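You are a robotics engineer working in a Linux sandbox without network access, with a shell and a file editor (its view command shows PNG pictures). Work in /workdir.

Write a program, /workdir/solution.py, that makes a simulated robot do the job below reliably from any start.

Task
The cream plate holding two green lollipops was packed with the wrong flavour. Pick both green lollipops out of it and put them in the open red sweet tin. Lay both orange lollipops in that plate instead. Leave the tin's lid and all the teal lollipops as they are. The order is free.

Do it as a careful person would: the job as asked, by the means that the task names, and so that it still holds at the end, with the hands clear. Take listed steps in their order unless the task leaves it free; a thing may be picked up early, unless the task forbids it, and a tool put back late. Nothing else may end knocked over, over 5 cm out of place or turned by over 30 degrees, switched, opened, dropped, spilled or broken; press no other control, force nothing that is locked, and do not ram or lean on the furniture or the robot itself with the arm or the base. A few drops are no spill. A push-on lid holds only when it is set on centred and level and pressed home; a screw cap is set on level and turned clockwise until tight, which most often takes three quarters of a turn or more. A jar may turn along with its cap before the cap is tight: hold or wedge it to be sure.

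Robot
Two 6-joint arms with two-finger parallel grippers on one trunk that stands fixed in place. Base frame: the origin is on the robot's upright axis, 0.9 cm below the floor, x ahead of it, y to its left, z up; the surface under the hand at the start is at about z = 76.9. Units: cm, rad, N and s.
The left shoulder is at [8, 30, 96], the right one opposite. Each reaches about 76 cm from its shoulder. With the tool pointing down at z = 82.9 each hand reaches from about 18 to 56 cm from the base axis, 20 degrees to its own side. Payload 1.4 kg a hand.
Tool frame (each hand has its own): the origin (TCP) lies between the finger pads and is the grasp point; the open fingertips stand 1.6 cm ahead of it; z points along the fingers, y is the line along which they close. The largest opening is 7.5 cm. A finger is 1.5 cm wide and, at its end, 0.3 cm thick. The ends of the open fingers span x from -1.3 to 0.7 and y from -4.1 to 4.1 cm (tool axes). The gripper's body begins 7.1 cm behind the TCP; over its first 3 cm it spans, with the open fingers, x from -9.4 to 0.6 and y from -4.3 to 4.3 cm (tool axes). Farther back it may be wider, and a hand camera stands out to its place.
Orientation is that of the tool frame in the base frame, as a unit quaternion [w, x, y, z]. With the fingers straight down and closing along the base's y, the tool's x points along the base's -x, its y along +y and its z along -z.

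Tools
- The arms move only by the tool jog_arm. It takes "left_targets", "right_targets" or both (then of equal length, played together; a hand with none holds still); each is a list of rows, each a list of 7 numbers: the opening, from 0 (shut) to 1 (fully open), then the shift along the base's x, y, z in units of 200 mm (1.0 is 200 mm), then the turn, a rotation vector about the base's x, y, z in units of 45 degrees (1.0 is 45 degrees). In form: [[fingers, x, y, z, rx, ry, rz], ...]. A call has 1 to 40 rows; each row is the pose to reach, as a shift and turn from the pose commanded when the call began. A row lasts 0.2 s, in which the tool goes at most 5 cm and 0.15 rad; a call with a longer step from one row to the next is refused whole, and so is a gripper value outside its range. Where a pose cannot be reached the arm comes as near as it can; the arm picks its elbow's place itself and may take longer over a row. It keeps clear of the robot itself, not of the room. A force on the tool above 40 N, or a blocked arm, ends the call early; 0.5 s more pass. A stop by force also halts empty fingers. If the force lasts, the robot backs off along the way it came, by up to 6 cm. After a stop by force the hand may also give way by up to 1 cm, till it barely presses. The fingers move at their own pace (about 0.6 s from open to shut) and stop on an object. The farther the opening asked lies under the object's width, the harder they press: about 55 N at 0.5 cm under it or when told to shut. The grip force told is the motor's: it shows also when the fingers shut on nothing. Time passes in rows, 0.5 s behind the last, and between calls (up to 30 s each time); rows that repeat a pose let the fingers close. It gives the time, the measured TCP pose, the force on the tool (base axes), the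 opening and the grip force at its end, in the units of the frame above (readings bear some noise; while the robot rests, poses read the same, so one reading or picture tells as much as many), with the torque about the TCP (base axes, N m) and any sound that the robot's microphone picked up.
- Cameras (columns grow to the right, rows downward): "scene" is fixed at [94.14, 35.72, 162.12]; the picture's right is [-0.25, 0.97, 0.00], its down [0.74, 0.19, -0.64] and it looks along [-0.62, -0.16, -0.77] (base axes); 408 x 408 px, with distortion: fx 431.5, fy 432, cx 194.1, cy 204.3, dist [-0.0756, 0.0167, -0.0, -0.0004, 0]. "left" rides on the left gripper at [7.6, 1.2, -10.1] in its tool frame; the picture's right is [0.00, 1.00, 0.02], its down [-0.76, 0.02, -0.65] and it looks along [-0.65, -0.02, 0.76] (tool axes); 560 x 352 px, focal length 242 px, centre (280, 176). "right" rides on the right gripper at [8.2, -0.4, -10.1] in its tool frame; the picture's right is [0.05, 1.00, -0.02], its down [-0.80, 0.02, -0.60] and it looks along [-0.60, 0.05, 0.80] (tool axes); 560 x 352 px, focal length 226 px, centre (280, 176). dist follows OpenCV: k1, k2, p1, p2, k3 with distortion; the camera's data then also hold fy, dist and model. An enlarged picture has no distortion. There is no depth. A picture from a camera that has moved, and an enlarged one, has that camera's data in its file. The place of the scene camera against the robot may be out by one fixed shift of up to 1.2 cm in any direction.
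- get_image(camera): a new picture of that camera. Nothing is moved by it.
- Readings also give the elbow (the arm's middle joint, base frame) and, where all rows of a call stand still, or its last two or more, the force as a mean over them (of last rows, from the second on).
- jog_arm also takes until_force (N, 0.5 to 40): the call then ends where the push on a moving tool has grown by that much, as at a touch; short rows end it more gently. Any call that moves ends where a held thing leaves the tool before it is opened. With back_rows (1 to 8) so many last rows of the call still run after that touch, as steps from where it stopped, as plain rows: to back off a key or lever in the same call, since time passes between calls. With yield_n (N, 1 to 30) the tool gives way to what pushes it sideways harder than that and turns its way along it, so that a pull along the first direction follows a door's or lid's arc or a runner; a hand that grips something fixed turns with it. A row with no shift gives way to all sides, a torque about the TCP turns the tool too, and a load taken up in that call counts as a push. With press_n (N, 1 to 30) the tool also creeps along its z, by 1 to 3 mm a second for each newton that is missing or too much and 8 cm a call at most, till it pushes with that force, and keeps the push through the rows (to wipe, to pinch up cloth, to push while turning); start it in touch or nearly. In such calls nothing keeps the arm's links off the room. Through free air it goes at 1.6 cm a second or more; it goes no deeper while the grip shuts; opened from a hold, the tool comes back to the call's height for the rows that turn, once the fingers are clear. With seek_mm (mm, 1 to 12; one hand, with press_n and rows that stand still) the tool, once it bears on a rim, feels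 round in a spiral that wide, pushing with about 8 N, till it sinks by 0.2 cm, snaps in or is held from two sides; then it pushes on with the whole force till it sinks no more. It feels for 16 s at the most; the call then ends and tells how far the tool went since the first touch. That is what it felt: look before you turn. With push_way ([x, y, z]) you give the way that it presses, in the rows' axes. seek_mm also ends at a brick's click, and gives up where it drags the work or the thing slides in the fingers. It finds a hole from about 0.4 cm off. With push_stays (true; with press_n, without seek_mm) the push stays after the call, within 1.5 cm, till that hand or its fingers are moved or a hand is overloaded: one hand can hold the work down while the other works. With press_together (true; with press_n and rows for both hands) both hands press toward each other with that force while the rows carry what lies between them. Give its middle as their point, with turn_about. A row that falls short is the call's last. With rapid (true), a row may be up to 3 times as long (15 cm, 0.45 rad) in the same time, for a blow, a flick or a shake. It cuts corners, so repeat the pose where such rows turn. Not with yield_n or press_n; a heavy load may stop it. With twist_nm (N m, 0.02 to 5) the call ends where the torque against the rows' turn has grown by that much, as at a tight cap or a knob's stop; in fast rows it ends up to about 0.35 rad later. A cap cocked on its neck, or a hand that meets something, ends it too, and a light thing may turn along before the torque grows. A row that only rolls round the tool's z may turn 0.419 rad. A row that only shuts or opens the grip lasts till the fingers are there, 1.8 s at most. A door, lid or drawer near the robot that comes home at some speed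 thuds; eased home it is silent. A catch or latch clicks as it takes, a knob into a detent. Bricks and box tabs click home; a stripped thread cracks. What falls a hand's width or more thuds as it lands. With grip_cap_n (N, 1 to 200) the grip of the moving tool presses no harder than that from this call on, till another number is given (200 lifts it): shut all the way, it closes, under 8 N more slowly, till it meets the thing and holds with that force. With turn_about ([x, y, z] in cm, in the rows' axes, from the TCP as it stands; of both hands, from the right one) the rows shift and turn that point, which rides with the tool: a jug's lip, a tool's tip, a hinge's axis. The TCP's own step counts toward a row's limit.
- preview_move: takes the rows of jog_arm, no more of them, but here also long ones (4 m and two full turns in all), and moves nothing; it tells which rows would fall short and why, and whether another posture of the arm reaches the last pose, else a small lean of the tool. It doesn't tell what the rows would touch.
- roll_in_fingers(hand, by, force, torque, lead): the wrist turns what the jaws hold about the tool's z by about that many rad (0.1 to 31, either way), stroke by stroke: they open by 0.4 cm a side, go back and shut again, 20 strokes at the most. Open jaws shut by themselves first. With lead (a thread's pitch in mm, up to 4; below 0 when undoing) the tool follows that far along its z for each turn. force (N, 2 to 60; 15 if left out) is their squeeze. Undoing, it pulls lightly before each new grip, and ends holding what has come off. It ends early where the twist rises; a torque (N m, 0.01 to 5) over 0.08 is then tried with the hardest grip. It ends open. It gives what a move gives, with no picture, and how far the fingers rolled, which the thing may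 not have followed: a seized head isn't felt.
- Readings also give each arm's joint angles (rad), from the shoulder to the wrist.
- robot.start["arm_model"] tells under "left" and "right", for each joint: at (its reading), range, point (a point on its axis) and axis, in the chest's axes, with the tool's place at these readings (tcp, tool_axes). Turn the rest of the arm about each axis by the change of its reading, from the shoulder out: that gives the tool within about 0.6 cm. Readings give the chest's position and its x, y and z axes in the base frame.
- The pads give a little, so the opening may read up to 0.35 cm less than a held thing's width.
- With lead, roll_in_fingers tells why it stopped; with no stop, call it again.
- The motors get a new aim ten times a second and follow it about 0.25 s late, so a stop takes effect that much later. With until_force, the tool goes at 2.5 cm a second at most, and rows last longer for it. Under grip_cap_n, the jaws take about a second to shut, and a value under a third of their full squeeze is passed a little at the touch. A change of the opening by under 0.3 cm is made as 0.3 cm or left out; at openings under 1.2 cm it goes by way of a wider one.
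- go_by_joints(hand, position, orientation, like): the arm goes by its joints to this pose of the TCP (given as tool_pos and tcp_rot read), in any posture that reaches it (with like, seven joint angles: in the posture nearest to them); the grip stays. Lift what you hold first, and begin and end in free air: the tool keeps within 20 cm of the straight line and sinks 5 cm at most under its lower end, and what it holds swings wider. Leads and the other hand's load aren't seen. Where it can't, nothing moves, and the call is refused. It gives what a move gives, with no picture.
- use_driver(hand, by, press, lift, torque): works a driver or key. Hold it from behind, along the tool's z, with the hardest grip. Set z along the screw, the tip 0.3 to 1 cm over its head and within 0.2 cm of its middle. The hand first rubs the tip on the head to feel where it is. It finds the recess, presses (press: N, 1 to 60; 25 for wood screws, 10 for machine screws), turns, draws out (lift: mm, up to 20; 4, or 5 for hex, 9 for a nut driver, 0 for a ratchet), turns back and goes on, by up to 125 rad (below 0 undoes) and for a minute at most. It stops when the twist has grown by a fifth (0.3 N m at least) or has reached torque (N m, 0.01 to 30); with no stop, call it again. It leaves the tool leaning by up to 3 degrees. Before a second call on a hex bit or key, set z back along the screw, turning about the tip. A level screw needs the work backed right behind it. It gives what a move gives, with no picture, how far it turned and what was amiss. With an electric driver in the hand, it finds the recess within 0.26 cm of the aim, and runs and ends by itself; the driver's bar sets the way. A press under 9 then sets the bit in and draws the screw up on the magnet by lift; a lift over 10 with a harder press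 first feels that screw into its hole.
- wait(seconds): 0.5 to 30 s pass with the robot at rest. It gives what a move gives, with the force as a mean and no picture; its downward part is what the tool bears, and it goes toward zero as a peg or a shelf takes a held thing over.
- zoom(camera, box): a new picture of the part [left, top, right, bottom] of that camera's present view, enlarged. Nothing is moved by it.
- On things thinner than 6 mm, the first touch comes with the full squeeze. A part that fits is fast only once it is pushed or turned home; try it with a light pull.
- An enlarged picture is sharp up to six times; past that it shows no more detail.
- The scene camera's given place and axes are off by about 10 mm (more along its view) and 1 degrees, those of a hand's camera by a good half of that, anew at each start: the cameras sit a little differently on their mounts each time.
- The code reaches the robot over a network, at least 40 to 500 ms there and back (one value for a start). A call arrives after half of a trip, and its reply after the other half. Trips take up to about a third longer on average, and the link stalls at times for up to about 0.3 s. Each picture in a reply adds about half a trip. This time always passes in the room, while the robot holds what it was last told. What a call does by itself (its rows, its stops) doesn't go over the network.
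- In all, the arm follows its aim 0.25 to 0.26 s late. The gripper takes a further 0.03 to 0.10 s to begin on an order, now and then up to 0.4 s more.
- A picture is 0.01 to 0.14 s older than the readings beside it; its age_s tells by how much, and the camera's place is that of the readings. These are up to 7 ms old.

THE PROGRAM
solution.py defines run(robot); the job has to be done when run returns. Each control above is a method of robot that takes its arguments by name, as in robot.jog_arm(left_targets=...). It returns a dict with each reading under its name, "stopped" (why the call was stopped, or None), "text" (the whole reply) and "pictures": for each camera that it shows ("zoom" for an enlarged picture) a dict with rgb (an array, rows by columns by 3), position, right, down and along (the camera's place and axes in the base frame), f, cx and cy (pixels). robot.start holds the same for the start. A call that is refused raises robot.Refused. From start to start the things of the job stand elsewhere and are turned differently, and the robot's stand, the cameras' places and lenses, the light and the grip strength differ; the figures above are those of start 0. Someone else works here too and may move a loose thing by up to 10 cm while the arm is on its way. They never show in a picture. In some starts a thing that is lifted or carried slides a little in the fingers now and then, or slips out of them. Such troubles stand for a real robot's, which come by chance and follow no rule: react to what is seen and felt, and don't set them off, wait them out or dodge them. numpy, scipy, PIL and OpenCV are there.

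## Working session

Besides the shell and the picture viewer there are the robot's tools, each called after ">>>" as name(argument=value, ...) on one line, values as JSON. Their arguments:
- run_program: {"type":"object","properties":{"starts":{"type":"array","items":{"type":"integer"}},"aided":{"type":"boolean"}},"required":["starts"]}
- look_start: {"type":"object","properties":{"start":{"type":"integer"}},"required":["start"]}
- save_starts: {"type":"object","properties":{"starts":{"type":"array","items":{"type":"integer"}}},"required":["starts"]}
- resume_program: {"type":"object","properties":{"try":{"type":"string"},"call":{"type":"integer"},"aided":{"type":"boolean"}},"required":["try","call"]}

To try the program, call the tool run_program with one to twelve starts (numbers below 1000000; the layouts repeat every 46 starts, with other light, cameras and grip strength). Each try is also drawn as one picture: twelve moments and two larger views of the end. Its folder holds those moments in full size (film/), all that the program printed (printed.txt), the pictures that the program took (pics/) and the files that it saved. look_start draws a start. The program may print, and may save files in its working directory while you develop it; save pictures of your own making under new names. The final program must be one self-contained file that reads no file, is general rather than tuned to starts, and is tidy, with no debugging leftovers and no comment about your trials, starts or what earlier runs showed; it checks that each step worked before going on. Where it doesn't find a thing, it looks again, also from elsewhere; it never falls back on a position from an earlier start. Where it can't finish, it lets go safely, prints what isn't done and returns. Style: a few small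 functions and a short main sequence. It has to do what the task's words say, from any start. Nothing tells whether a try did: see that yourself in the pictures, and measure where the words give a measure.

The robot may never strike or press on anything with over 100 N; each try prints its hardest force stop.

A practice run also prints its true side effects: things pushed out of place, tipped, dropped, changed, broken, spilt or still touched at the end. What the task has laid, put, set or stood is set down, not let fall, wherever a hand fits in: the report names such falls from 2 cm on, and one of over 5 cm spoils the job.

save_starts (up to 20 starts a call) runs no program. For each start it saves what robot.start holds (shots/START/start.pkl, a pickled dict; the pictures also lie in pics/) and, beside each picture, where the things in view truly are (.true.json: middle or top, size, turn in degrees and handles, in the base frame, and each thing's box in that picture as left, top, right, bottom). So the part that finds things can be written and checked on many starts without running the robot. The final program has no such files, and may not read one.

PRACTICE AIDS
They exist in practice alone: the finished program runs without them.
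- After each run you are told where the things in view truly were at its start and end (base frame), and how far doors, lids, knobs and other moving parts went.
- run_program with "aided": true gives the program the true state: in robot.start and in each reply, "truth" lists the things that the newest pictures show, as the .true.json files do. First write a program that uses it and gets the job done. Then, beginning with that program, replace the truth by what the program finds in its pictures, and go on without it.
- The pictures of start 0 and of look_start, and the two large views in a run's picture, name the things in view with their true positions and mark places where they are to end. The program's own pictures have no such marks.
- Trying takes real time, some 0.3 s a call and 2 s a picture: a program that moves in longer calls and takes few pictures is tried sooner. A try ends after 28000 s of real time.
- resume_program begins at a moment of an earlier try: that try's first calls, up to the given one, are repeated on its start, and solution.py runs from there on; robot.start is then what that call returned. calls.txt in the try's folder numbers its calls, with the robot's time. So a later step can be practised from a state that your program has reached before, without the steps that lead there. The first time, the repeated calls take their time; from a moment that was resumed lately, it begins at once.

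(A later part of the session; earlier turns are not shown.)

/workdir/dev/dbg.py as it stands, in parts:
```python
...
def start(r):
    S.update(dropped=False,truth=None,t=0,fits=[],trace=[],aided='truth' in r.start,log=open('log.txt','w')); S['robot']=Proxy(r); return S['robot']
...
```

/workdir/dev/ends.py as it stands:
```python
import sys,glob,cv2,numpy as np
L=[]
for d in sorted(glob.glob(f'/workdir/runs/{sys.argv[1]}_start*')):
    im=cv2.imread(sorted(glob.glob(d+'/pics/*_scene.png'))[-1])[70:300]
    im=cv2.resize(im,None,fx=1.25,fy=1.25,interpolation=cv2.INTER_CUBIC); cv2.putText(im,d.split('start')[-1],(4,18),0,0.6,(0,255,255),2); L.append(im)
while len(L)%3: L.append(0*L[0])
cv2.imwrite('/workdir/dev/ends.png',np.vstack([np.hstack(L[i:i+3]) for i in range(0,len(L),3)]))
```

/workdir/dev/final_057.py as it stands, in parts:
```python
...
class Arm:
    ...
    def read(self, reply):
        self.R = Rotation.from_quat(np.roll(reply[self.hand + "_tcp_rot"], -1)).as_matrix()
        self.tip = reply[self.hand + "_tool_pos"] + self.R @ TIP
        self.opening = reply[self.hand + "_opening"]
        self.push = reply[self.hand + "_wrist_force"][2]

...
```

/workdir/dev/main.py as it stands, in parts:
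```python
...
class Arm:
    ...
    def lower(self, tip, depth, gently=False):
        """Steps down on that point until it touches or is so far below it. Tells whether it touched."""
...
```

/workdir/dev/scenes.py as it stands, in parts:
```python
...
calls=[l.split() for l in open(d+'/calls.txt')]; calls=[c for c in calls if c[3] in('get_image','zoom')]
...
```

>>> run_program(starts=[328,329,330,331,332,333,334,335,336,337,338,339])

```text
start 328: the program ran to its end; ended at 368 s after 307 calls; force stops 0; side effects: none; picture: runs/062_start328/film.png
truly, at the start (base frame, cm): lollipop middle [47.7, -7.4, 76.2], turned 0.0 degrees; tin top [44.6, 12.7, 75.6], turned -86.0 degrees; lollipop middle [47.6, -12.6, 76.2], turned 1.0 degrees; lollipop middle [42.8, -38.1, 75.6], turned -111.0 degrees; plate middle [46.1, -10.0, 76.9], turned -90.0 degrees; lollipop middle [50.9, -31.1, 75.6], turned -84.0 degrees; lollipop middle [44.6, 14.0, 79.2], turned 144.0 degrees; sweet tin middle [44.6, 12.7, 79.2], turned -86.0 degrees; lollipop middle [44.9, 11.3, 78.4], turned -131.0 degrees; lollipop middle [44.3, 13.4, 77.6], turned 164.0 degrees; lollipop middle [44.5, 11.8, 76.8], turned -151.0 degrees; lollipop middle [44.2, 12.7, 76.0], turned -176.0 degrees; lollipop gift pack middle [38.2, -66.0, 89.2], turned -24.0 degrees; lid middle [63.1, 16.5, 77.4], turned -28.0 degrees; lollipop gift pack middle [38.6, -65.7, 85.2], turned 161.0 degrees
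truly, at the end (base frame, cm): lollipop middle [44.3, 12.9, 80.8], turned 157.0 degrees; tin top [44.6, 12.7, 75.6], turned -86.0 degrees; lollipop middle [44.3, 13.2, 80.0], turned 146.0 degrees; lollipop middle [46.5, -12.6, 76.2], turned 3.0 degrees; plate middle [46.3, -10.1, 76.9], turned -91.0 degrees; lollipop middle [46.6, -7.5, 76.1], turned 159.0 degrees; lollipop gift pack middle [38.2, -66.0, 89.2], turned -24.0 degrees; lollipop gift pack middle [38.6, -65.7, 85.2], turned 161.0 degrees; lollipop gift pack middle [38.9, -65.3, 81.2], turned -29.0 degrees; sweet tin middle [44.6, 12.7, 79.2], turned -86.0 degrees; lollipop middle [44.7, 14.0, 79.2], turned 144.0 degrees; lollipop middle [45.0, 11.3, 78.4], turned -131.0 degrees; lollipop middle [44.4, 13.4, 77.6], turned 164.0 degrees; lollipop middle [44.5, 11.8, 76.8], turned -151.0 degrees; lollipop middle [44.2, 12.7, 76.0], turned -176.0 degrees; lollipop gift pack middle [39.1, -65.2, 77.2], turned 161.0 degrees
Done.

start 329: the program ran to its end; ended at 555 s after 406 calls; force stops 0; side effects: none; picture: runs/062_start329/film.png
truly, at the start (base frame, cm): lollipop middle [53.6, -4.7, 77.2], turned -13.0 degrees; lollipop middle [52.5, -9.8, 77.3], turned -8.0 degrees; lollipop middle [55.9, -25.6, 76.6], turned 125.0 degrees; plate middle [51.6, -6.9, 77.9], turned -103.0 degrees; lollipop middle [67.4, -32.7, 76.6], turned -84.0 degrees; sweet tin middle [52.1, 15.3, 80.2], turned -91.0 degrees; lollipop middle [52.2, 16.6, 80.2], turned 139.0 degrees; lollipop middle [52.3, 13.8, 79.4], turned -136.0 degrees; lollipop middle [51.9, 16.0, 78.6], turned 159.0 degrees
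truly, at the end (base frame, cm): lollipop middle [51.9, 15.7, 81.7], turned 149.0 degrees; tin top [52.1, 15.3, 76.6], turned -91.0 degrees; lollipop middle [51.9, 14.9, 80.9], turned -180.0 degrees; lollipop middle [49.3, -9.4, 77.2], turned 105.0 degrees; plate middle [52.4, -8.4, 77.9], turned -107.0 degrees; lollipop middle [54.8, -8.1, 77.0], turned -62.0 degrees; sweet tin middle [52.1, 15.3, 80.2], turned -91.0 degrees; lollipop gift pack middle [42.4, -71.7, 90.2], turned -58.0 degrees; lollipop middle [52.3, 16.6, 80.1], turned 139.0 degrees; lollipop middle [52.4, 13.8, 79.3], turned -136.0 degrees; lollipop middle [51.9, 16.0, 78.5], turned 159.0 degrees; lollipop gift pack middle [42.6, -71.5, 86.2], turned 127.0 degrees; lollipop middle [51.9, 14.4, 77.7], turned -156.0 degrees; lollipop middle [51.7, 15.3, 77.0], turned 179.0 degrees; lollipop gift pack middle [43.0, -71.3, 82.2], turned -63.0 degrees
Done.

start 330: the program ran to its end; ended at 366 s after 239 calls; force stops 0; side effects: none; picture: runs/062_start330/film.png
truly, at the start (base frame, cm): lollipop middle [53.0, -15.9, 77.9], turned 180.0 degrees; lollipop middle [53.0, -10.7, 77.9], turned -179.0 degrees; lollipop middle [39.6, -38.2, 77.3], turned -97.0 degrees; plate middle [54.5, -13.3, 78.6], turned 90.0 degrees; lollipop middle [49.0, -32.2, 77.3], turned -110.0 degrees; lollipop middle [45.7, 11.6, 80.9], turned 140.0 degrees; sweet tin middle [45.5, 10.3, 80.9], turned -90.0 degrees; lollipop middle [45.8, 8.8, 80.1], turned -135.0 degrees; lid middle [61.4, 20.1, 79.1], turned -57.0 degrees; lollipop gift pack middle [37.4, -65.7, 82.9], turned 24.0 degrees; lollipop gift pack middle [37.8, -66.3, 90.9], turned 29.0 degrees; lollipop gift pack middle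 [37.6, -66.1, 86.9], turned -146.0 degrees; lollipop gift pack middle [37.3, -65.7, 78.9], turned -146.0 degrees; lollipop gift pack middle [67.3, -60.6, 90.9], turned 5.0 degrees; lollipop gift pack middle [66.5, -61.0, 82.9], turned 170.0 degrees; lollipop gift pack middle [67.3, -60.9, 86.9], turned -170.0 degrees
truly, at the end (base frame, cm): lollipop middle [44.6, 9.9, 82.5], turned -169.0 degrees; lollipop middle [44.4, 10.0, 81.7], turned -179.0 degrees; lollipop middle [51.8, -11.3, 77.9], turned 43.0 degrees; plate middle [54.1, -12.9, 78.6], turned 89.0 degrees; lollipop middle [55.9, -13.4, 77.8], turned -89.0 degrees; lollipop gift pack middle [37.8, -66.3, 90.9], turned 29.0 degrees; lollipop gift pack middle [37.6, -66.1, 86.9], turned -146.0 degrees; lollipop gift pack middle [37.4, -65.7, 82.9], turned 24.0 degrees; lollipop gift pack middle [37.3, -65.7, 78.9], turned -146.0 degrees; sweet tin middle [45.5, 10.3, 80.9], turned -90.0 degrees; lollipop middle [45.9, 11.7, 80.9], turned 139.0 degrees; lollipop middle [45.9, 8.9, 80.1], turned -135.0 degrees
Done.

start 331: the program ran to its end; ended at 335 s after 297 calls; force stops 0; side effects: none; picture: runs/062_start331/film.png
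truly, at the start (base frame, cm): lollipop middle [48.5, 2.9, 77.5], turned -26.0 degrees; tin top [42.8, 22.5, 76.8], turned -90.0 degrees; lollipop middle [47.5, -2.0, 77.4], turned -9.0 degrees; lollipop middle [35.4, -22.1, 76.8], turned 153.0 degrees; plate middle [46.5, 0.9, 78.1], turned -100.0 degrees; lollipop middle [49.1, -22.7, 76.8], turned -77.0 degrees; lollipop middle [42.9, 23.8, 80.4], turned 140.0 degrees; sweet tin middle [42.8, 22.5, 80.4], turned -90.0 degrees; lollipop middle [43.0, 21.0, 79.6], turned -135.0 degrees; lollipop middle [42.5, 23.2, 78.8], turned 160.0 degrees; lollipop middle [42.6, 21.6, 78.0], turned -155.0 degrees; lollipop middle [42.4, 22.5, 77.2], turned -180.0 degrees; lollipop gift pack middle [35.6, -56.4, 82.4], turned -42.0 degrees; lollipop gift pack middle [35.2, -57.0, 90.4], turned -37.0 degrees; lollipop gift pack middle [35.4, -56.8, 86.4], turned 148.0 degrees; lollipop gift pack middle [35.6, -56.4, 78.4], turned 148.0 degrees
truly, at the end (base frame, cm): lollipop middle [43.0, 22.5, 82.0], turned -174.0 degrees; tin top [42.8, 22.5, 76.8], turned -90.0 degrees; lollipop middle [43.0, 22.4, 81.2], turned -173.0 degrees; lollipop middle [42.9, -0.7, 77.6], turned 130.0 degrees; plate middle [46.4, 1.3, 78.1], turned -97.0 degrees; lollipop middle [45.0, 3.7, 77.4], turned -177.0 degrees; lollipop gift pack middle [35.2, -57.0, 90.4], turned -37.0 degrees; lollipop gift pack middle [35.4, -56.8, 86.4], turned 148.0 degrees; lollipop gift pack middle [35.6, -56.4, 82.4], turned -42.0 degrees; sweet tin middle [42.8, 22.5, 80.4], turned -90.0 degrees; lollipop middle [42.9, 23.8, 80.4], turned 141.0 degrees; lollipop gift pack middle [35.6, -56.4, 78.4], turned 148.0 degrees; lollipop middle [43.1, 21.0, 79.6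], turned -134.0 degrees; lollipop middle [42.6, 23.2, 78.8], turned 161.0 degrees; lollipop middle [42.6, 21.6, 78.0], turned -155.0 degrees; lollipop middle [42.4, 22.5, 77.2], turned -180.0 degrees
Done.

start 332: the program ran to its end; ended at 386 s after 312 calls; force stops 0; side effects: none; picture: runs/062_start332/film.png
truly, at the start (base frame, cm): lollipop middle [49.0, -10.1, 78.0], turned 2.0 degrees; lollipop middle [49.2, -15.3, 78.0], turned 8.0 degrees; lollipop middle [44.7, -40.8, 77.3], turned -40.0 degrees; plate middle [47.6, -12.8, 78.6], turned -88.0 degrees; lollipop middle [62.3, -28.8, 77.3], turned -165.0 degrees; lollipop middle [46.1, 10.5, 80.9], turned 145.0 degrees; sweet tin middle [46.1, 9.2, 80.9], turned -85.0 degrees; lollipop middle [46.4, 7.8, 80.1], turned -130.0 degrees; lollipop middle [45.8, 9.9, 79.3], turned 165.0 degrees; lid middle [65.8, 15.8, 79.1], turned -102.0 degrees; lollipop gift pack middle [43.2, -66.5, 82.9], turned 42.0 degrees; lollipop gift pack middle [43.8, -67.0, 90.9], turned 47.0 degrees; lollipop gift pack middle [43.5, -66.8, 86.9], turned -128.0 degrees; lollipop gift pack middle [43.2, -66.5, 78.9], turned -128.0 degrees
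truly, at the end (base frame, cm): lollipop middle [46.2, 9.0, 81.7], turned -170.0 degrees; lollipop middle [46.1, 9.0, 82.5], turned -168.0 degrees; lollipop middle [49.1, -13.5, 77.9], turned 30.0 degrees; plate middle [47.7, -11.4, 78.6], turned -85.0 degrees; lollipop middle [46.8, -9.1, 77.9], turned -179.0 degrees; lollipop gift pack middle [43.8, -67.0, 90.9], turned 47.0 degrees; lollipop gift pack middle [43.5, -66.8, 86.9], turned -128.0 degrees; lollipop gift pack middle [43.2, -66.5, 82.9], turned 42.0 degrees; sweet tin middle [46.1, 9.2, 80.9], turned -85.0 degrees; lollipop middle [46.2, 10.5, 80.9], turned 145.0 degrees; lollipop middle [46.5, 7.8, 80.1], turned -130.0 degrees; lollipop gift pack middle [43.2, -66.5, 78.9], turned -128.0 degrees
Done.

start 333: the program ran to its end; ended at 303 s after 244 calls; force stops 0; side effects: none; picture: runs/062_start333/film.png
truly, at the start (base frame, cm): lollipop middle [55.5, -13.8, 77.1], turned -101.0 degrees; tin top [43.8, 7.1, 76.6], turned -94.0 degrees; lollipop middle [50.4, -14.2, 77.2], turned -98.0 degrees; lollipop middle [35.7, -28.8, 76.6], turned 172.0 degrees; plate middle [53.2, -13.1, 77.9], turned 171.0 degrees; lollipop middle [51.7, -33.5, 76.6], turned -33.0 degrees; lollipop middle [44.0, 8.4, 80.2], turned 136.0 degrees; sweet tin middle [43.8, 7.1, 80.2], turned -94.0 degrees; lollipop middle [43.9, 5.6, 79.4], turned -139.0 degrees; lollipop middle [43.6, 7.8, 78.6], turned 156.0 degrees; lollipop middle [43.5, 6.2, 77.8], turned -159.0 degrees; lollipop middle [43.4, 7.1, 77.0], turned 176.0 degrees
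truly, at the end (base frame, cm): lollipop middle [42.4, 6.6, 81.4], turned -180.0 degrees; lollipop middle [44.3, 7.5, 80.9], turned -175.0 degrees; lollipop middle [50.0, -12.9, 77.1], turned 92.0 degrees; plate middle [52.7, -13.2, 77.9], turned 168.0 degrees; lollipop middle [55.6, -11.6, 77.2], turned 117.0 degrees; lollipop gift pack middle [30.1, -73.3, 90.2], turned -12.0 degrees; lollipop gift pack middle [30.1, -73.0, 86.2], turned 173.0 degrees; sweet tin middle [43.8, 7.1, 80.2], turned -94.0 degrees; lollipop middle [44.0, 8.3, 80.1], turned 136.0 degrees; lollipop gift pack middle [30.2, -72.6, 82.2], turned -17.0 degrees; lollipop middle [43.9, 5.5, 79.3], turned -139.0 degrees; lollipop gift pack middle [30.2, -72.6, 78.2], turned 173.0 degrees
Done.

start 334: the program ran to its end; ended at 519 s after 334 calls; force stops 0; side effects: none; picture: runs/062_start334/film.png
truly, at the start (base frame, cm): lollipop middle [57.0, 6.8, 77.3], turned -97.0 degrees; tin top [42.8, 29.6, 76.7], turned -90.0 degrees; lollipop middle [51.6, 7.0, 77.3], turned -89.0 degrees; lollipop middle [35.6, -15.6, 76.7], turned 64.0 degrees; plate middle [54.3, 8.1, 78.0], turned -174.0 degrees; lollipop middle [57.3, -21.4, 76.7], turned -70.0 degrees; lollipop gift pack middle [34.4, -60.7, 90.3], turned -62.0 degrees; lollipop gift pack middle [35.1, -60.3, 82.3], turned -67.0 degrees; lollipop gift pack middle [34.7, -60.5, 86.3], turned 123.0 degrees; lollipop gift pack middle [35.1, -60.2, 78.3], turned 123.0 degrees; sweet tin middle [42.8, 29.6, 80.3], turned -90.0 degrees; lollipop middle [42.9, 30.9, 80.3], turned 140.0 degrees; lollipop middle [43.0, 28.2, 79.5], turned -135.0 degrees; lollipop middle [42.6, 30.3, 78.7], turned 160.0 degrees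; lollipop middle [42.6, 28.7, 77.9], turned -155.0 degrees; lollipop gift pack middle [64.4, -62.8, 90.3], turned 5.0 degrees
truly, at the end (base frame, cm): lollipop middle [42.6, 25.8, 79.9], turned -160.0 degrees; tin top [42.8, 29.6, 76.7], turned -90.0 degrees; lollipop middle [42.6, 30.8, 81.1], turned 170.0 degrees; lollipop middle [53.6, 10.2, 77.2], turned 168.0 degrees; plate middle [54.1, 7.7, 78.0], turned -171.0 degrees; lollipop middle [51.8, 4.7, 77.4], turned -47.0 degrees; lollipop gift pack middle [34.4, -60.7, 90.3], turned -62.0 degrees; sweet tin middle [42.8, 29.6, 80.3], turned -90.0 degrees; lollipop middle [42.9, 31.0, 80.3], turned 143.0 degrees; lollipop gift pack middle [34.7, -60.5, 86.3], turned 123.0 degrees; lollipop middle [43.1, 28.2, 79.5], turned -135.0 degrees; lollipop middle [42.6, 30.3, 78.7], turned 160.0 degrees; lollipop middle [42.6, 28.8, 77.9], turned -155.0 degrees; lollipop middle [42.5, 29.6, 77.1], turned 180.0 degrees; lollipop gift pack middle [35.1, -60.3, 82.3], turned -67.0 degrees; lollipop gift pack middle [35.1, -60.2, 78.3], turned 123.0 degrees
Not done: not both green lollipops are known to be in the tin.

start 335: the program ran to its end; ended at 281 s after 213 calls; force stops 0; side effects: none; picture: runs/062_start335/film.png
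truly, at the start (base frame, cm): lollipop middle [48.1, -12.2, 77.4], turned 103.0 degrees; tin top [44.1, 7.5, 76.8], turned -85.0 degrees; lollipop middle [53.2, -11.0, 77.4], turned 104.0 degrees; lollipop middle [43.4, -43.2, 76.8], turned 0.0 degrees; plate middle [51.0, -13.1, 78.1], turned 13.0 degrees; lollipop middle [54.1, -33.7, 76.8], turned -68.0 degrees; lollipop middle [44.1, 8.8, 80.4], turned 145.0 degrees; sweet tin middle [44.1, 7.5, 80.4], turned -85.0 degrees; lollipop middle [44.4, 6.1, 79.6], turned -130.0 degrees; lollipop middle [43.8, 8.2, 78.8], turned 165.0 degrees; lollipop middle [44.0, 6.6, 78.0], turned -150.0 degrees; lid middle [62.5, 23.8, 78.6], turned -41.0 degrees; lollipop gift pack middle [42.5, -67.9, 90.4], turned 44.0 degrees; lollipop gift pack middle [42.3, -67.7, 86.4], turned -131.0 degrees
truly, at the end (base frame, cm): lollipop middle [43.7, 7.9, 81.2], turned -178.0 degrees; lollipop middle [43.5, 7.9, 82.0], turned 180.0 degrees; lollipop middle [48.1, -14.9, 77.6], turned 132.0 degrees; plate middle [51.7, -12.7, 78.1], turned 11.0 degrees; lollipop middle [53.6, -13.9, 77.3], turned -92.0 degrees; lollipop gift pack middle [42.5, -67.9, 90.4], turned 44.0 degrees; lollipop gift pack middle [42.3, -67.7, 86.4], turned -131.0 degrees; lollipop gift pack middle [41.9, -67.4, 82.4], turned 39.0 degrees; lollipop middle [44.1, 8.9, 80.4], turned 145.0 degrees; sweet tin middle [44.1, 7.5, 80.4], turned -85.0 degrees; lollipop gift pack middle [41.9, -67.4, 78.4], turned -131.0 degrees
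Done.

start 336: the program ran to its end; ended at 275 s after 232 calls; force stops 0; side effects: none; picture: runs/062_start336/film.png
truly, at the start (base frame, cm): lollipop middle [50.2, -13.1, 77.5], turned -173.0 degrees; lollipop middle [49.5, -7.9, 77.5], turned -172.0 degrees; lollipop middle [42.9, -27.8, 76.9], turned 74.0 degrees; plate middle [51.4, -10.3, 78.2], turned 98.0 degrees; lollipop middle [56.9, -30.8, 76.9], turned -147.0 degrees; sweet tin middle [50.9, 11.3, 80.5], turned -93.0 degrees; lollipop middle [51.1, 12.6, 80.5], turned 137.0 degrees; lollipop middle [51.1, 9.8, 79.7], turned -138.0 degrees
truly, at the end (base frame, cm): lollipop middle [50.3, 11.5, 82.0], turned 171.0 degrees; tin top [50.9, 11.3, 76.9], turned -93.0 degrees; lollipop middle [49.7, 11.3, 81.2], turned -180.0 degrees; lollipop middle [54.2, -11.4, 77.5], turned -102.0 degrees; plate middle [51.4, -10.8, 78.2], turned 100.0 degrees; lollipop middle [48.4, -11.3, 77.4], turned 104.0 degrees; lollipop gift pack middle [38.6, -71.8, 90.5], turned -17.0 degrees; lollipop gift pack middle [38.7, -71.5, 86.5], turned 168.0 degrees; lollipop gift pack middle [38.8, -71.0, 82.5], turned -22.0 degrees; sweet tin middle [50.9, 11.3, 80.5], turned -93.0 degrees; lollipop middle [51.1, 12.7, 80.5], turned 136.0 degrees; lollipop middle [51.0, 9.8, 79.7], turned -139.0 degrees; lollipop middle [50.7, 12.0, 78.9], turned 156.0 degrees; lollipop middle [50.7, 10.4, 78.1], turned -158.0 degrees; lollipop gift pack middle [38.8, -71.0, 78.5], turned 168.0 degrees; lollipop middle [50.6, 11.3, 77.3], turned 177.0 degrees
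Done.

start 337: the program ran to its end; ended at 229 s after 208 calls; force stops 0; side effects: none; picture: runs/062_start337/film.png
truly, at the start (base frame, cm): lollipop middle [46.3, 11.4, 76.3], turned 79.0 degrees; lollipop middle [51.4, 10.4, 76.3], turned 80.0 degrees; lollipop middle [41.6, -13.5, 75.7], turned 179.0 degrees; plate middle [48.6, 9.4, 77.0], turned -10.0 degrees; lollipop middle [57.7, -14.0, 75.7], turned -65.0 degrees; sweet tin middle [44.9, 32.5, 79.3], turned -89.0 degrees; lollipop middle [45.0, 33.8, 79.3], turned 141.0 degrees; lollipop middle [45.2, 31.1, 78.5], turned -134.0 degrees; lollipop middle [44.7, 33.2, 77.7], turned 161.0 degrees
truly, at the end (base frame, cm): lollipop middle [44.3, 32.6, 80.8], turned 175.0 degrees; lollipop middle [44.5, 32.9, 80.0], turned 174.0 degrees; lollipop middle [46.1, 10.6, 76.3], turned 64.0 degrees; plate middle [49.1, 9.3, 77.0], turned -12.0 degrees; lollipop middle [50.8, 8.2, 76.3], turned -72.0 degrees; sweet tin middle [44.9, 32.5, 79.3], turned -89.0 degrees; lollipop gift pack middle [36.7, -63.4, 89.3], turned 32.0 degrees; lollipop gift pack middle [36.5, -63.1, 85.3], turned -143.0 degrees; lollipop gift pack middle [36.2, -62.8, 81.3], turned 27.0 degrees; lollipop gift pack middle [36.2, -62.8, 77.3], turned -143.0 degrees
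Done.

start 338: the program ran to its end; ended at 448 s after 301 calls; force stops 0; side effects: none; picture: runs/062_start338/film.png
truly, at the start (base frame, cm): lollipop middle [48.2, -7.9, 77.5], turned 7.0 degrees; tin top [47.1, 10.4, 76.9], turned -95.0 degrees; lollipop middle [48.9, -13.1, 77.6], turned 8.0 degrees; lollipop middle [37.9, -39.1, 76.9], turned 93.0 degrees; plate middle [47.1, -10.7, 78.2], turned -83.0 degrees; lollipop middle [54.5, -35.4, 76.9], turned -37.0 degrees; lollipop middle [47.3, 11.7, 80.5], turned 135.0 degrees; sweet tin middle [47.1, 10.4, 80.5], turned -95.0 degrees; lollipop middle [47.2, 8.9, 79.7], turned -140.0 degrees; lollipop middle [46.9, 11.1, 78.9], turned 155.0 degrees; lollipop middle [46.9, 9.6, 78.1], turned -160.0 degrees
truly, at the end (base frame, cm): lollipop middle [46.6, 10.5, 82.1], turned -178.0 degrees; tin top [47.1, 10.4, 76.9], turned -95.0 degrees; lollipop middle [46.4, 10.6, 81.3], turned 173.0 degrees; lollipop middle [49.1, -9.7, 77.5], turned 124.0 degrees; plate middle [47.2, -10.6, 78.2], turned -83.0 degrees; lollipop middle [47.3, -14.2, 77.5], turned -1.0 degrees; lollipop gift pack middle [29.9, -74.1, 90.5], turned 13.0 degrees; sweet tin middle [47.1, 10.4, 80.5], turned -95.0 degrees; lollipop middle [47.4, 11.9, 80.5], turned 135.0 degrees; lollipop gift pack middle [29.8, -73.8, 86.5], turned -162.0 degrees; lollipop middle [47.2, 9.0, 79.7], turned -140.0 degrees; lollipop middle [46.9, 11.2, 78.9], turned 155.0 degrees; lollipop gift pack middle [29.7, -73.4, 82.5], turned 8.0 degrees; lollipop middle [46.9, 9.6, 78.1], turned -160.0 degrees; lollipop middle [46.7, 10.4, 77.3], turned 175.0 degrees; lollipop gift pack middle [29.7, -73.3, 78.5], turned -162.0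 degrees
Done.

start 339: the program ran to its end; ended at 231 s after 205 calls; force stops 0; side effects: none; picture: runs/062_start339/film.png
truly, at the start (base frame, cm): lollipop middle [53.7, 0.6, 77.0], turned -179.0 degrees; tin top [56.7, 25.6, 76.3], turned -92.0 degrees; lollipop middle [53.6, 5.8, 77.0], turned -178.0 degrees; lollipop middle [48.1, -15.8, 76.3], turned 60.0 degrees; plate middle [55.2, 3.2, 77.6], turned 91.0 degrees; lollipop middle [58.1, -31.4, 76.3], turned -139.0 degrees; sweet tin middle [56.7, 25.6, 79.9], turned -92.0 degrees; lollipop middle [56.9, 26.9, 79.9], turned 138.0 degrees; lollipop middle [56.9, 24.2, 79.1], turned -137.0 degrees; lollipop middle [56.6, 24.8, 77.5], turned -157.0 degrees
truly, at the end (base frame, cm): lollipop middle [56.5, 25.8, 80.7], turned -176.0 degrees; tin top [56.7, 25.6, 76.3], turned -92.0 degrees; lollipop middle [56.3, 26.0, 81.5], turned 173.0 degrees; lollipop middle [57.3, 3.9, 76.9], turned 116.0 degrees; plate middle [55.1, 2.7, 77.6], turned 95.0 degrees; lollipop middle [52.7, 1.2, 76.9], turned -80.0 degrees; lollipop gift pack middle [40.8, -65.4, 89.9], turned -6.0 degrees; lollipop gift pack middle [40.8, -65.1, 85.9], turned 179.0 degrees; lollipop gift pack middle [40.8, -64.7, 81.9], turned -11.0 degrees; sweet tin middle [56.7, 25.6, 79.9], turned -92.0 degrees; lollipop gift pack middle [40.8, -64.7, 77.9], turned 179.0 degrees; lollipop middle [56.9, 26.9, 79.9], turned 138.0 degrees; lollipop middle [57.0, 24.2, 79.1], turned -137.0 degrees; lollipop middle [56.5, 26.3, 78.3], turned 158.0 degrees; lollipop middle [56.6, 24.8, 77.5], turned -157.0 degrees; lollipop middle [56.4, 25.6, 76.7], turned 178.0 degrees
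Done.
```

```bash
cd /workdir && python3 dev/ends.py 062; python3 dev/scenes.py runs/062_start334 46 10 34 0 700 && cp dev/m.png dev/m334.png; python3 - <<'E'
rows=[l.split() for l in open('runs/062_start334/calls.txt')]
t0=0
out=[]
for r in rows:
    t=float(r[1]); out.append(f"{r[0]}:{r[3][0]}{t-t0:.1f}"); t0=t
print(' '.join(out))
E
python3 dev/scenes.py runs/062_start334 46 10 34 45 380 hand
```

```text
10
1:j3.7 2:j1.2 3:j1.3 4:j2.0 5:j1.3 6:j3.6 7:j1.7 8:g0.3 9:j1.6 10:g0.3 11:j1.6 12:g0.3 13:j1.7 14:g0.3 15:j3.8 16:j1.2 17:j3.7 18:j2.0 19:g0.3 20:j1.6 21:g0.4 22:j1.6 23:g0.3 24:j2.0 25:g0.4 26:j3.8 27:j1.2 28:g0.3 29:z1.7 30:z1.7 31:z1.1 32:z1.1 33:j5.1 34:j1.3 35:g0.3 36:j3.6 37:g0.3 38:j4.0 39:j1.3 40:j1.0 41:j1.0 42:j1.1 43:j1.0 44:j1.1 45:g0.3 46:j1.3 47:j1.6 48:j1.2 49:j1.4 50:j2.4 51:j2.1 52:j1.0 53:j1.4 54:j1.1 55:j1.0 56:j1.0 57:j1.1 58:j1.0 59:j1.1 60:j1.0 61:j1.0 62:j1.1 63:j1.0 64:j1.0 65:j1.1 66:j1.4 67:j2.0 68:j1.3 69:j4.8 70:j1.6 71:g0.3 72:z1.9 73:z1.0 74:z1.1 75:z1.1 76:j5.6 77:j1.1 78:j1.3 79:g0.3 80:j2.3 81:g0.3 82:j2.1 83:j1.0 84:j1.1 85:j1.0 86:j1.0 87:j1.1 88:j1.0 89:g0.3 90:j1.5 91:j1.3 92:j1.2 93:j1.5 94:j1.6 95:j4.1 96:g0.3 97:g1.0 98:j1.9 99:g0.4 100:j1.6 101:j1.1 102:j1.0 103:j1.0 104:j1.1 105:j1.0 106:j1.1 107:j1.0 108:j1.1 109:j1.0 110:j1.0 111:j1.1 112:j1.4 113:j1.7 114:j1.2 115:j2.0 116:j1.7 117:g0.3 118:z1.8 119:z1.0 120:z1.2 121:j5.7 122:j1.6 123:j1.3 124:g0.3 125:j2.2 126:g0.3 127:j2.5 128:j1.0 129:j1.0 130:j1.1 131:j1.0 132:j1.3 133:j1.0 134:j1.0 135:g0.4 136:j1.3 137:j1.6 138:j1.2 139:j1.4 140:j1.7 141:j5.2 142:j1.2 143:j1.1 144:j2.0 145:j1.8 146:g0.4 147:z1.6 148:z1.1 149:j5.0 150:g0.4 151:j4.8 152:j1.2 153:j4.3 154:g0.3 155:j4.8 156:j1.2 157:j2.1 158:g0.3 159:j2.6 160:j1.2 161:j2.1 162:g0.3 163:j2.7 164:j1.2 165:j4.3 166:j1.2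 167:g0.4 168:j2.3 169:g0.3 170:j2.0 171:j1.0 172:j1.1 173:j1.0 174:j1.1 175:j1.0 176:j1.0 177:j1.1 178:g0.3 179:j1.9 180:j1.6 181:j1.2 182:j1.7 183:j1.6 184:j2.6 185:g0.3 186:g0.8 187:j1.6 188:j1.4 189:j1.1 190:j1.0 191:j1.1 192:j1.0 193:j1.1 194:j1.1 195:j1.0 196:j1.0 197:j1.1 198:j1.0 199:j1.1 200:j1.0 201:j1.0 202:j1.1 203:j1.0 204:j1.0 205:j1.5 206:j1.8 207:j1.3 208:j4.8 209:j1.1 210:j1.6 211:g0.3 212:z1.8 213:z1.1 214:j5.0 215:g0.3 216:j4.8 217:j1.3 218:j4.2 219:g0.3 220:j4.8 221:j1.3 222:j2.0 223:g0.3 224:j2.6 225:j1.3 226:j2.0 227:g0.4 228:j2.6 229:j1.2 230:j4.7 231:j1.3 232:g0.3 233:j2.2 234:g0.3 235:j2.1 236:j1.0 237:j1.1 238:j1.0 239:j1.1 240:j1.0 241:j1.0 242:j1.1 243:g0.3 244:j1.8 245:j1.6 246:j1.2 247:j1.4 248:j2.1 249:j1.1 250:j2.6 251:j1.0 252:j3.9 253:j2.0 254:g0.3 255:z1.8 256:z1.1 257:j5.0 258:g0.3 259:j4.8 260:j1.2 261:j4.3 262:g0.3 263:j4.7 264:j1.3 265:j2.0 266:g0.4 267:j2.5 268:j1.3 269:j2.0 270:g0.3 271:j2.7 272:j1.2 273:j4.5 274:j1.3 275:g0.3 276:j2.2 277:g0.4 278:j2.3 279:j1.1 280:j1.0 281:j1.1 282:j1.0 283:j1.0 284:j1.1 285:j1.0 286:j1.0 287:g0.4 288:j1.3 289:j1.6 290:j1.2 291:j1.4 292:j1.7 293:j2.8 294:g0.4 295:g0.8 296:j1.6 297:j1.5 298:j1.0 299:j1.1 300:j1.0 301:j1.1 302:j1.0 303:j1.1 304:j1.0 305:j1.0 306:j1.1 307:j1.0 308:j1.0 309:j1.1 310:j1.0 311:j1.1 312:j1.4 313:j2.0 314:j1.4 315:j3.2 316:j1.7 317:g0.3 318:z1.7 319:j5.5 320:g0.4 321:j4.7 322:j1.3 323:j4.2 324:g0.3 325:j4.8 326:j1.2 327:j2.2 328:g0.3 329:j2.6 330:j1.3 331:j2.0 332:g0.3 333:j2.6 334:j1.2
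26
```

View /workdir/dev/m334.png

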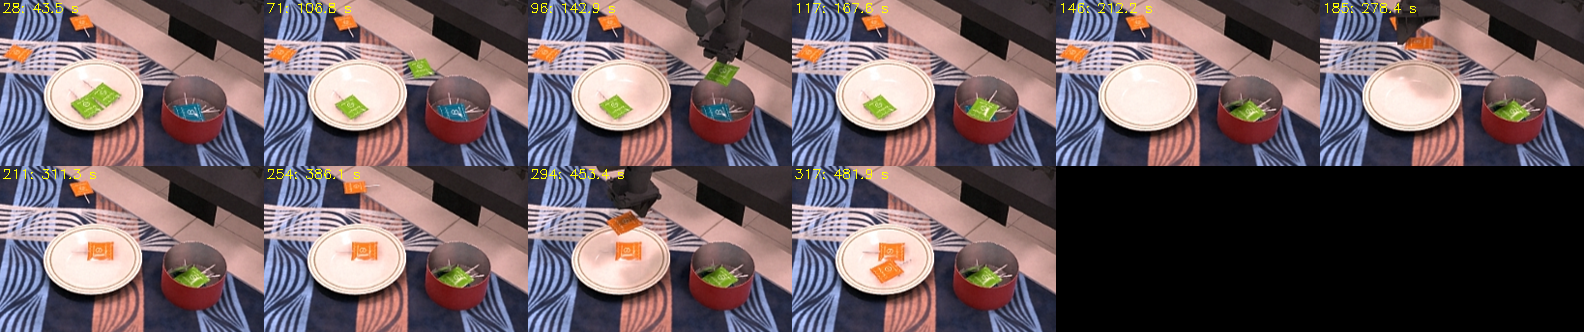

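View /workdir/dev/m.png

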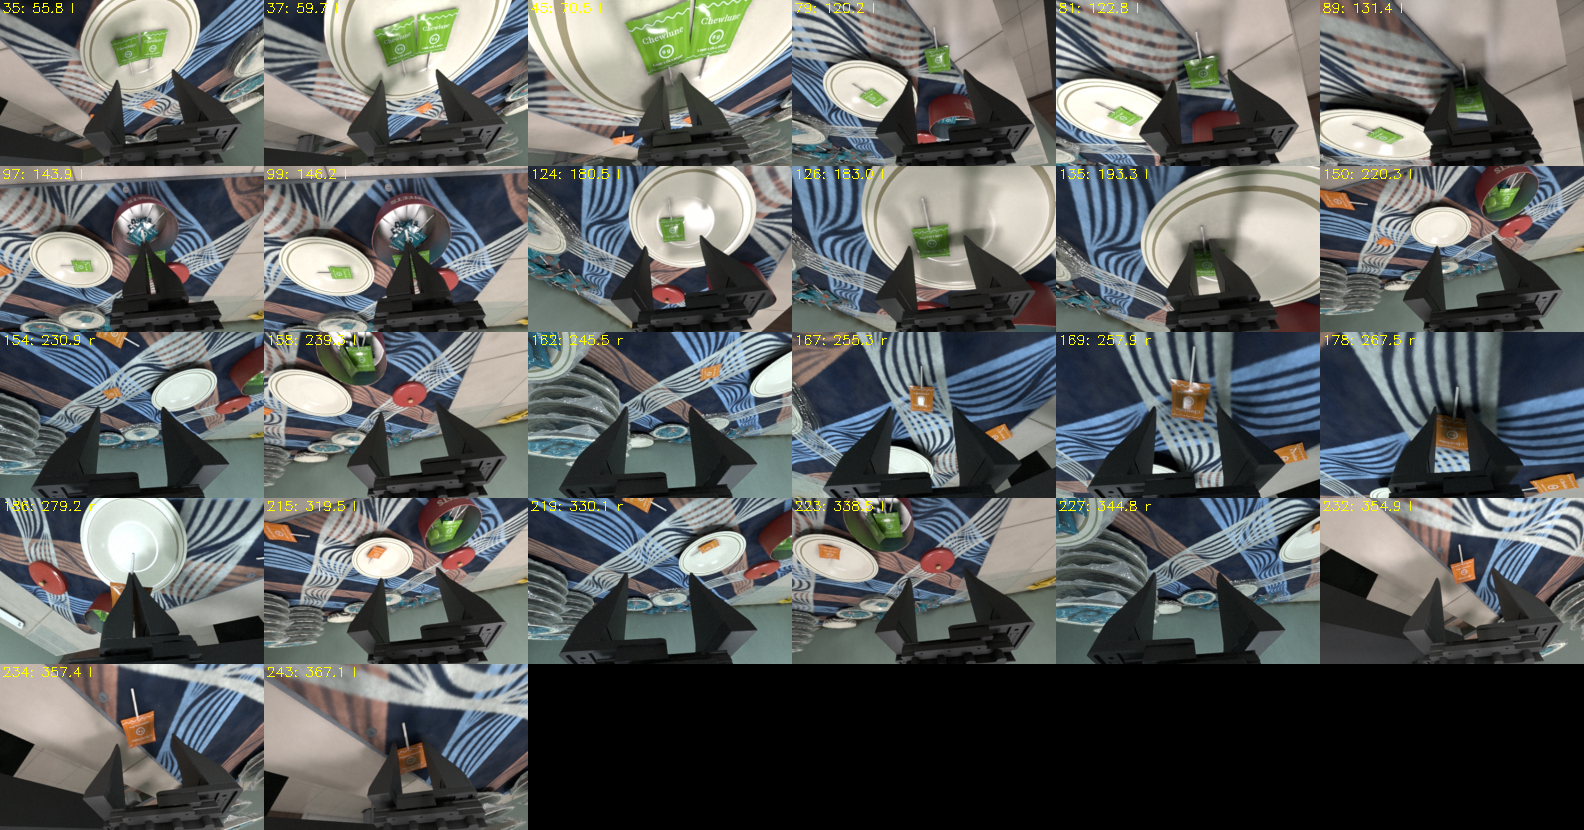

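View /workdir/dev/ends.png

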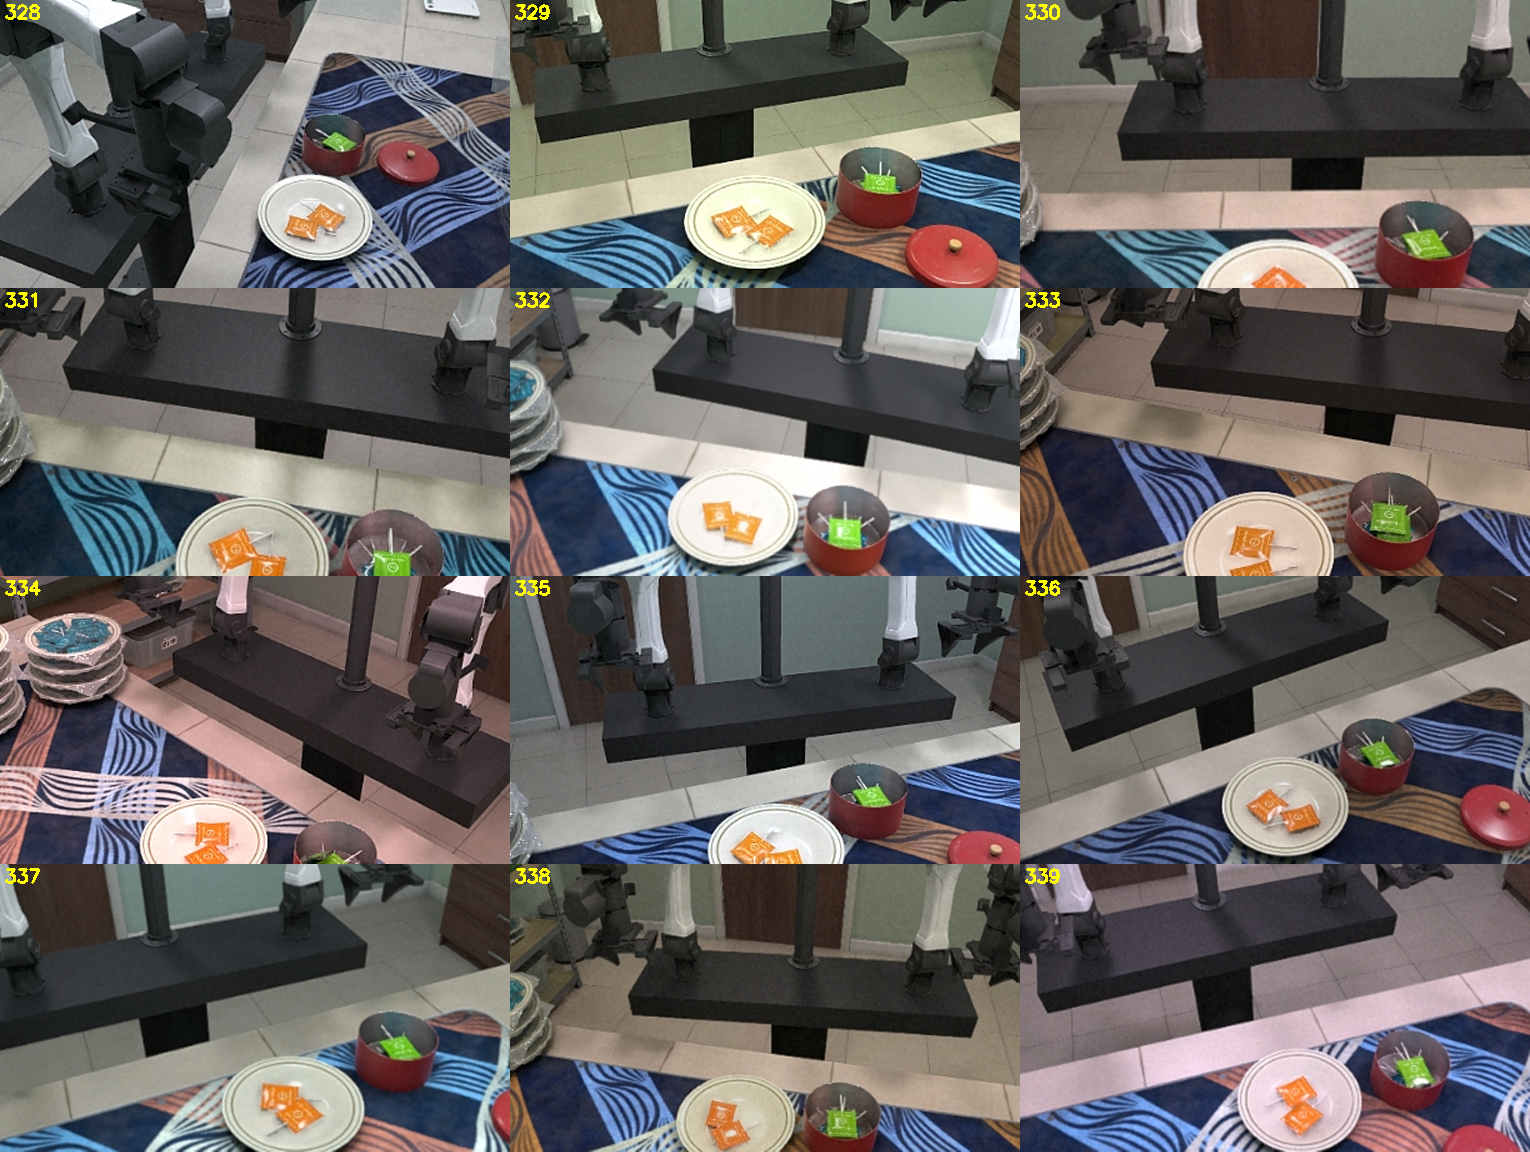

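```bash
cd /workdir && cat > solution.py <<'E'
def run(robot):
    print(robot.start.get("stopped"))
    print([line for line in robot.start["text"].splitlines() if "left_tool" in line or "left_open" in line or "sound" in line.lower() or "heard" in line.lower()])
E
```

```text
(no output)
```

>>> resume_program(try="062_start334", call=142)

```text
start 334: the program ran to its end; ended at 207 s after 0 calls; force stops 0; side effects: none; picture: runs/063_start334/film.png
truly, at the start (base frame, cm): lollipop middle [57.0, 6.8, 77.3], turned -97.0 degrees; tin top [42.8, 29.6, 76.7], turned -90.0 degrees; lollipop middle [51.6, 7.0, 77.3], turned -89.0 degrees; lollipop middle [35.6, -15.6, 76.7], turned 64.0 degrees; plate middle [54.3, 8.1, 78.0], turned -174.0 degrees; lollipop middle [57.3, -21.4, 76.7], turned -70.0 degrees; lollipop gift pack middle [34.4, -60.7, 90.3], turned -62.0 degrees; lollipop gift pack middle [35.1, -60.3, 82.3], turned -67.0 degrees; lollipop gift pack middle [34.7, -60.5, 86.3], turned 123.0 degrees; lollipop gift pack middle [35.1, -60.2, 78.3], turned 123.0 degrees; sweet tin middle [42.8, 29.6, 80.3], turned -90.0 degrees; lollipop middle [42.9, 30.9, 80.3], turned 140.0 degrees; lollipop middle [43.0, 28.2, 79.5], turned -135.0 degrees; lollipop middle [42.6, 30.3, 78.7], turned 160.0 degrees; lollipop middle [42.6, 28.7, 77.9], turned -155.0 degrees; lollipop gift pack middle [64.4, -62.8, 90.3], turned 5.0 degrees
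truly, at the end (base frame, cm): lollipop middle [42.6, 25.8, 79.9], turned -160.0 degrees; tin top [42.8, 29.6, 76.7], turned -90.0 degrees; lollipop middle [42.6, 30.8, 81.1], turned 170.0 degrees; lollipop middle [35.6, -15.6, 76.7], turned 64.0 degrees; plate middle [54.7, 8.0, 78.0], turned -171.0 degrees; lollipop middle [57.3, -21.4, 76.7], turned -70.0 degrees; lollipop middle [42.9, 31.0, 80.3], turned 143.0 degrees; lollipop middle [43.1, 28.2, 79.5], turned -135.0 degrees; sweet tin middle [42.8, 29.6, 80.3], turned -90.0 degrees; lollipop middle [42.6, 30.3, 78.7], turned 160.0 degrees; lollipop middle [42.6, 28.8, 77.9], turned -155.0 degrees; lollipop gift pack middle [34.4, -60.7, 90.3], turned -62.0 degrees; lollipop gift pack middle [34.7, -60.5, 86.3], turned 123.0 degrees; lollipop gift pack middle [35.1, -60.3, 82.3], turned -67.0 degrees; lid middle [66.6, 41.7, 78.5], turned -53.0 degrees; lollipop gift pack middle [35.1, -60.2, 78.3], turned 123.0 degrees
None
['left_tool_pos: [39.86, 29.33, 93.51]', 'left_opening: 0.0']
```

>>> resume_program(try="062_start334", call=250)

```text
start 334: the program ran to its end; ended at 379 s after 0 calls; force stops 0; side effects: orange lolly is still touched; picture: runs/064_start334/film.png
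truly, at the start (base frame, cm): lollipop middle [57.0, 6.8, 77.3], turned -97.0 degrees; tin top [42.8, 29.6, 76.7], turned -90.0 degrees; lollipop middle [51.6, 7.0, 77.3], turned -89.0 degrees; lollipop middle [35.6, -15.6, 76.7], turned 64.0 degrees; plate middle [54.3, 8.1, 78.0], turned -174.0 degrees; lollipop middle [57.3, -21.4, 76.7], turned -70.0 degrees; lollipop gift pack middle [34.4, -60.7, 90.3], turned -62.0 degrees; lollipop gift pack middle [35.1, -60.3, 82.3], turned -67.0 degrees; lollipop gift pack middle [34.7, -60.5, 86.3], turned 123.0 degrees; lollipop gift pack middle [35.1, -60.2, 78.3], turned 123.0 degrees; sweet tin middle [42.8, 29.6, 80.3], turned -90.0 degrees; lollipop middle [42.9, 30.9, 80.3], turned 140.0 degrees; lollipop middle [43.0, 28.2, 79.5], turned -135.0 degrees; lollipop middle [42.6, 30.3, 78.7], turned 160.0 degrees; lollipop middle [42.6, 28.7, 77.9], turned -155.0 degrees; lollipop gift pack middle [64.4, -62.8, 90.3], turned 5.0 degrees
truly, at the end (base frame, cm): lollipop middle [42.6, 25.8, 79.9], turned -160.0 degrees; tin top [42.8, 29.6, 76.7], turned -90.0 degrees; lollipop middle [42.6, 30.8, 81.1], turned 170.0 degrees; lollipop middle [54.8, 8.8, 93.3], turned 91.0 degrees; plate middle [54.1, 7.7, 78.0], turned -171.0 degrees; lollipop middle [51.4, 4.7, 77.5], turned -47.0 degrees; lollipop middle [42.9, 31.0, 80.3], turned 143.0 degrees; lollipop middle [43.1, 28.2, 79.5], turned -135.0 degrees; lollipop middle [42.6, 30.3, 78.7], turned 160.0 degrees; lollipop middle [42.6, 28.8, 77.9], turned -155.0 degrees; sweet tin middle [42.8, 29.6, 80.3], turned -90.0 degrees; lollipop middle [42.5, 29.6, 77.1], turned 180.0 degrees; lollipop gift pack middle [34.4, -60.7, 90.3], turned -62.0 degrees; lollipop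 gift pack middle [34.7, -60.5, 86.3], turned 123.0 degrees; lollipop gift pack middle [35.1, -60.3, 82.3], turned -67.0 degrees; lollipop gift pack middle [35.1, -60.2, 78.3], turned 123.0 degrees
None
['left_tool_pos: [54.51, 11.08, 94.59]', 'left_opening: 0.16']
```

```bash
cd /workdir && cp dev/final_057.py solution.py && cmp solution.py runs/062_start334/solution.py && echo restored
```

```text
restored
```

```bash
cd /workdir && python3 - <<'E'
import glob,re
tot=bad=0
for d in sorted(glob.glob('runs/057_*')+glob.glob('runs/062_*')):
    calls=[l.split() for l in open(d+'/calls.txt')]
    pics=iter(sorted(glob.glob(d+'/pics/*.png'),key=lambda p:int(p.split('/')[-1].split('_')[0]))[3:])
    s=''
    for c in calls:
        if c[3]=='jog_arm': s+='j'
        else:
            p=next(pics).split('_')[-1]; s+={'s':'S','z':'z'}.get(p[0],'h')
    out=[]
    start=s.index('Sz')
    for m in re.finditer(r'Sz+(.*?)(?=Sz|$)',s[start:]):
        seg=m.group(1)
        k=re.search(r'hj{1,3}h((?:j{5,}h)+)(.*)',seg)
        if not k: continue
        rest=k.group(2); tot+=1
        if rest.count('j')<16: bad+=1; out.append((start+m.start(1)+k.start(2)+1,rest))
    print(d[-3:],out)
print(tot,bad)
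E
cmp solution.py dev/final_057.py && python3 -c "import ast;ast.parse(open('/workdir/solution.py').read());print('final in place')"; grep -n -E "dbg|truth|open\(" solution.py
```

```text
316 [(158, 'jjjjjjjjjjj')]
317 []
318 []
319 []
320 []
321 []
322 []
323 []
324 []
325 []
326 []
327 [(225, 'jjjjjjj')]
328 []
329 [(192, 'jjjjjjjjjjj')]
330 [(181, 'jjjjjjjjjj')]
331 []
332 []
333 [(137, 'jjjjjjjjjj')]
334 [(136, 'jjjjjjjjjj'), (244, 'jjjjjjjjjj')]
335 []
336 []
337 []
338 []
339 []
132 7
final in place
```

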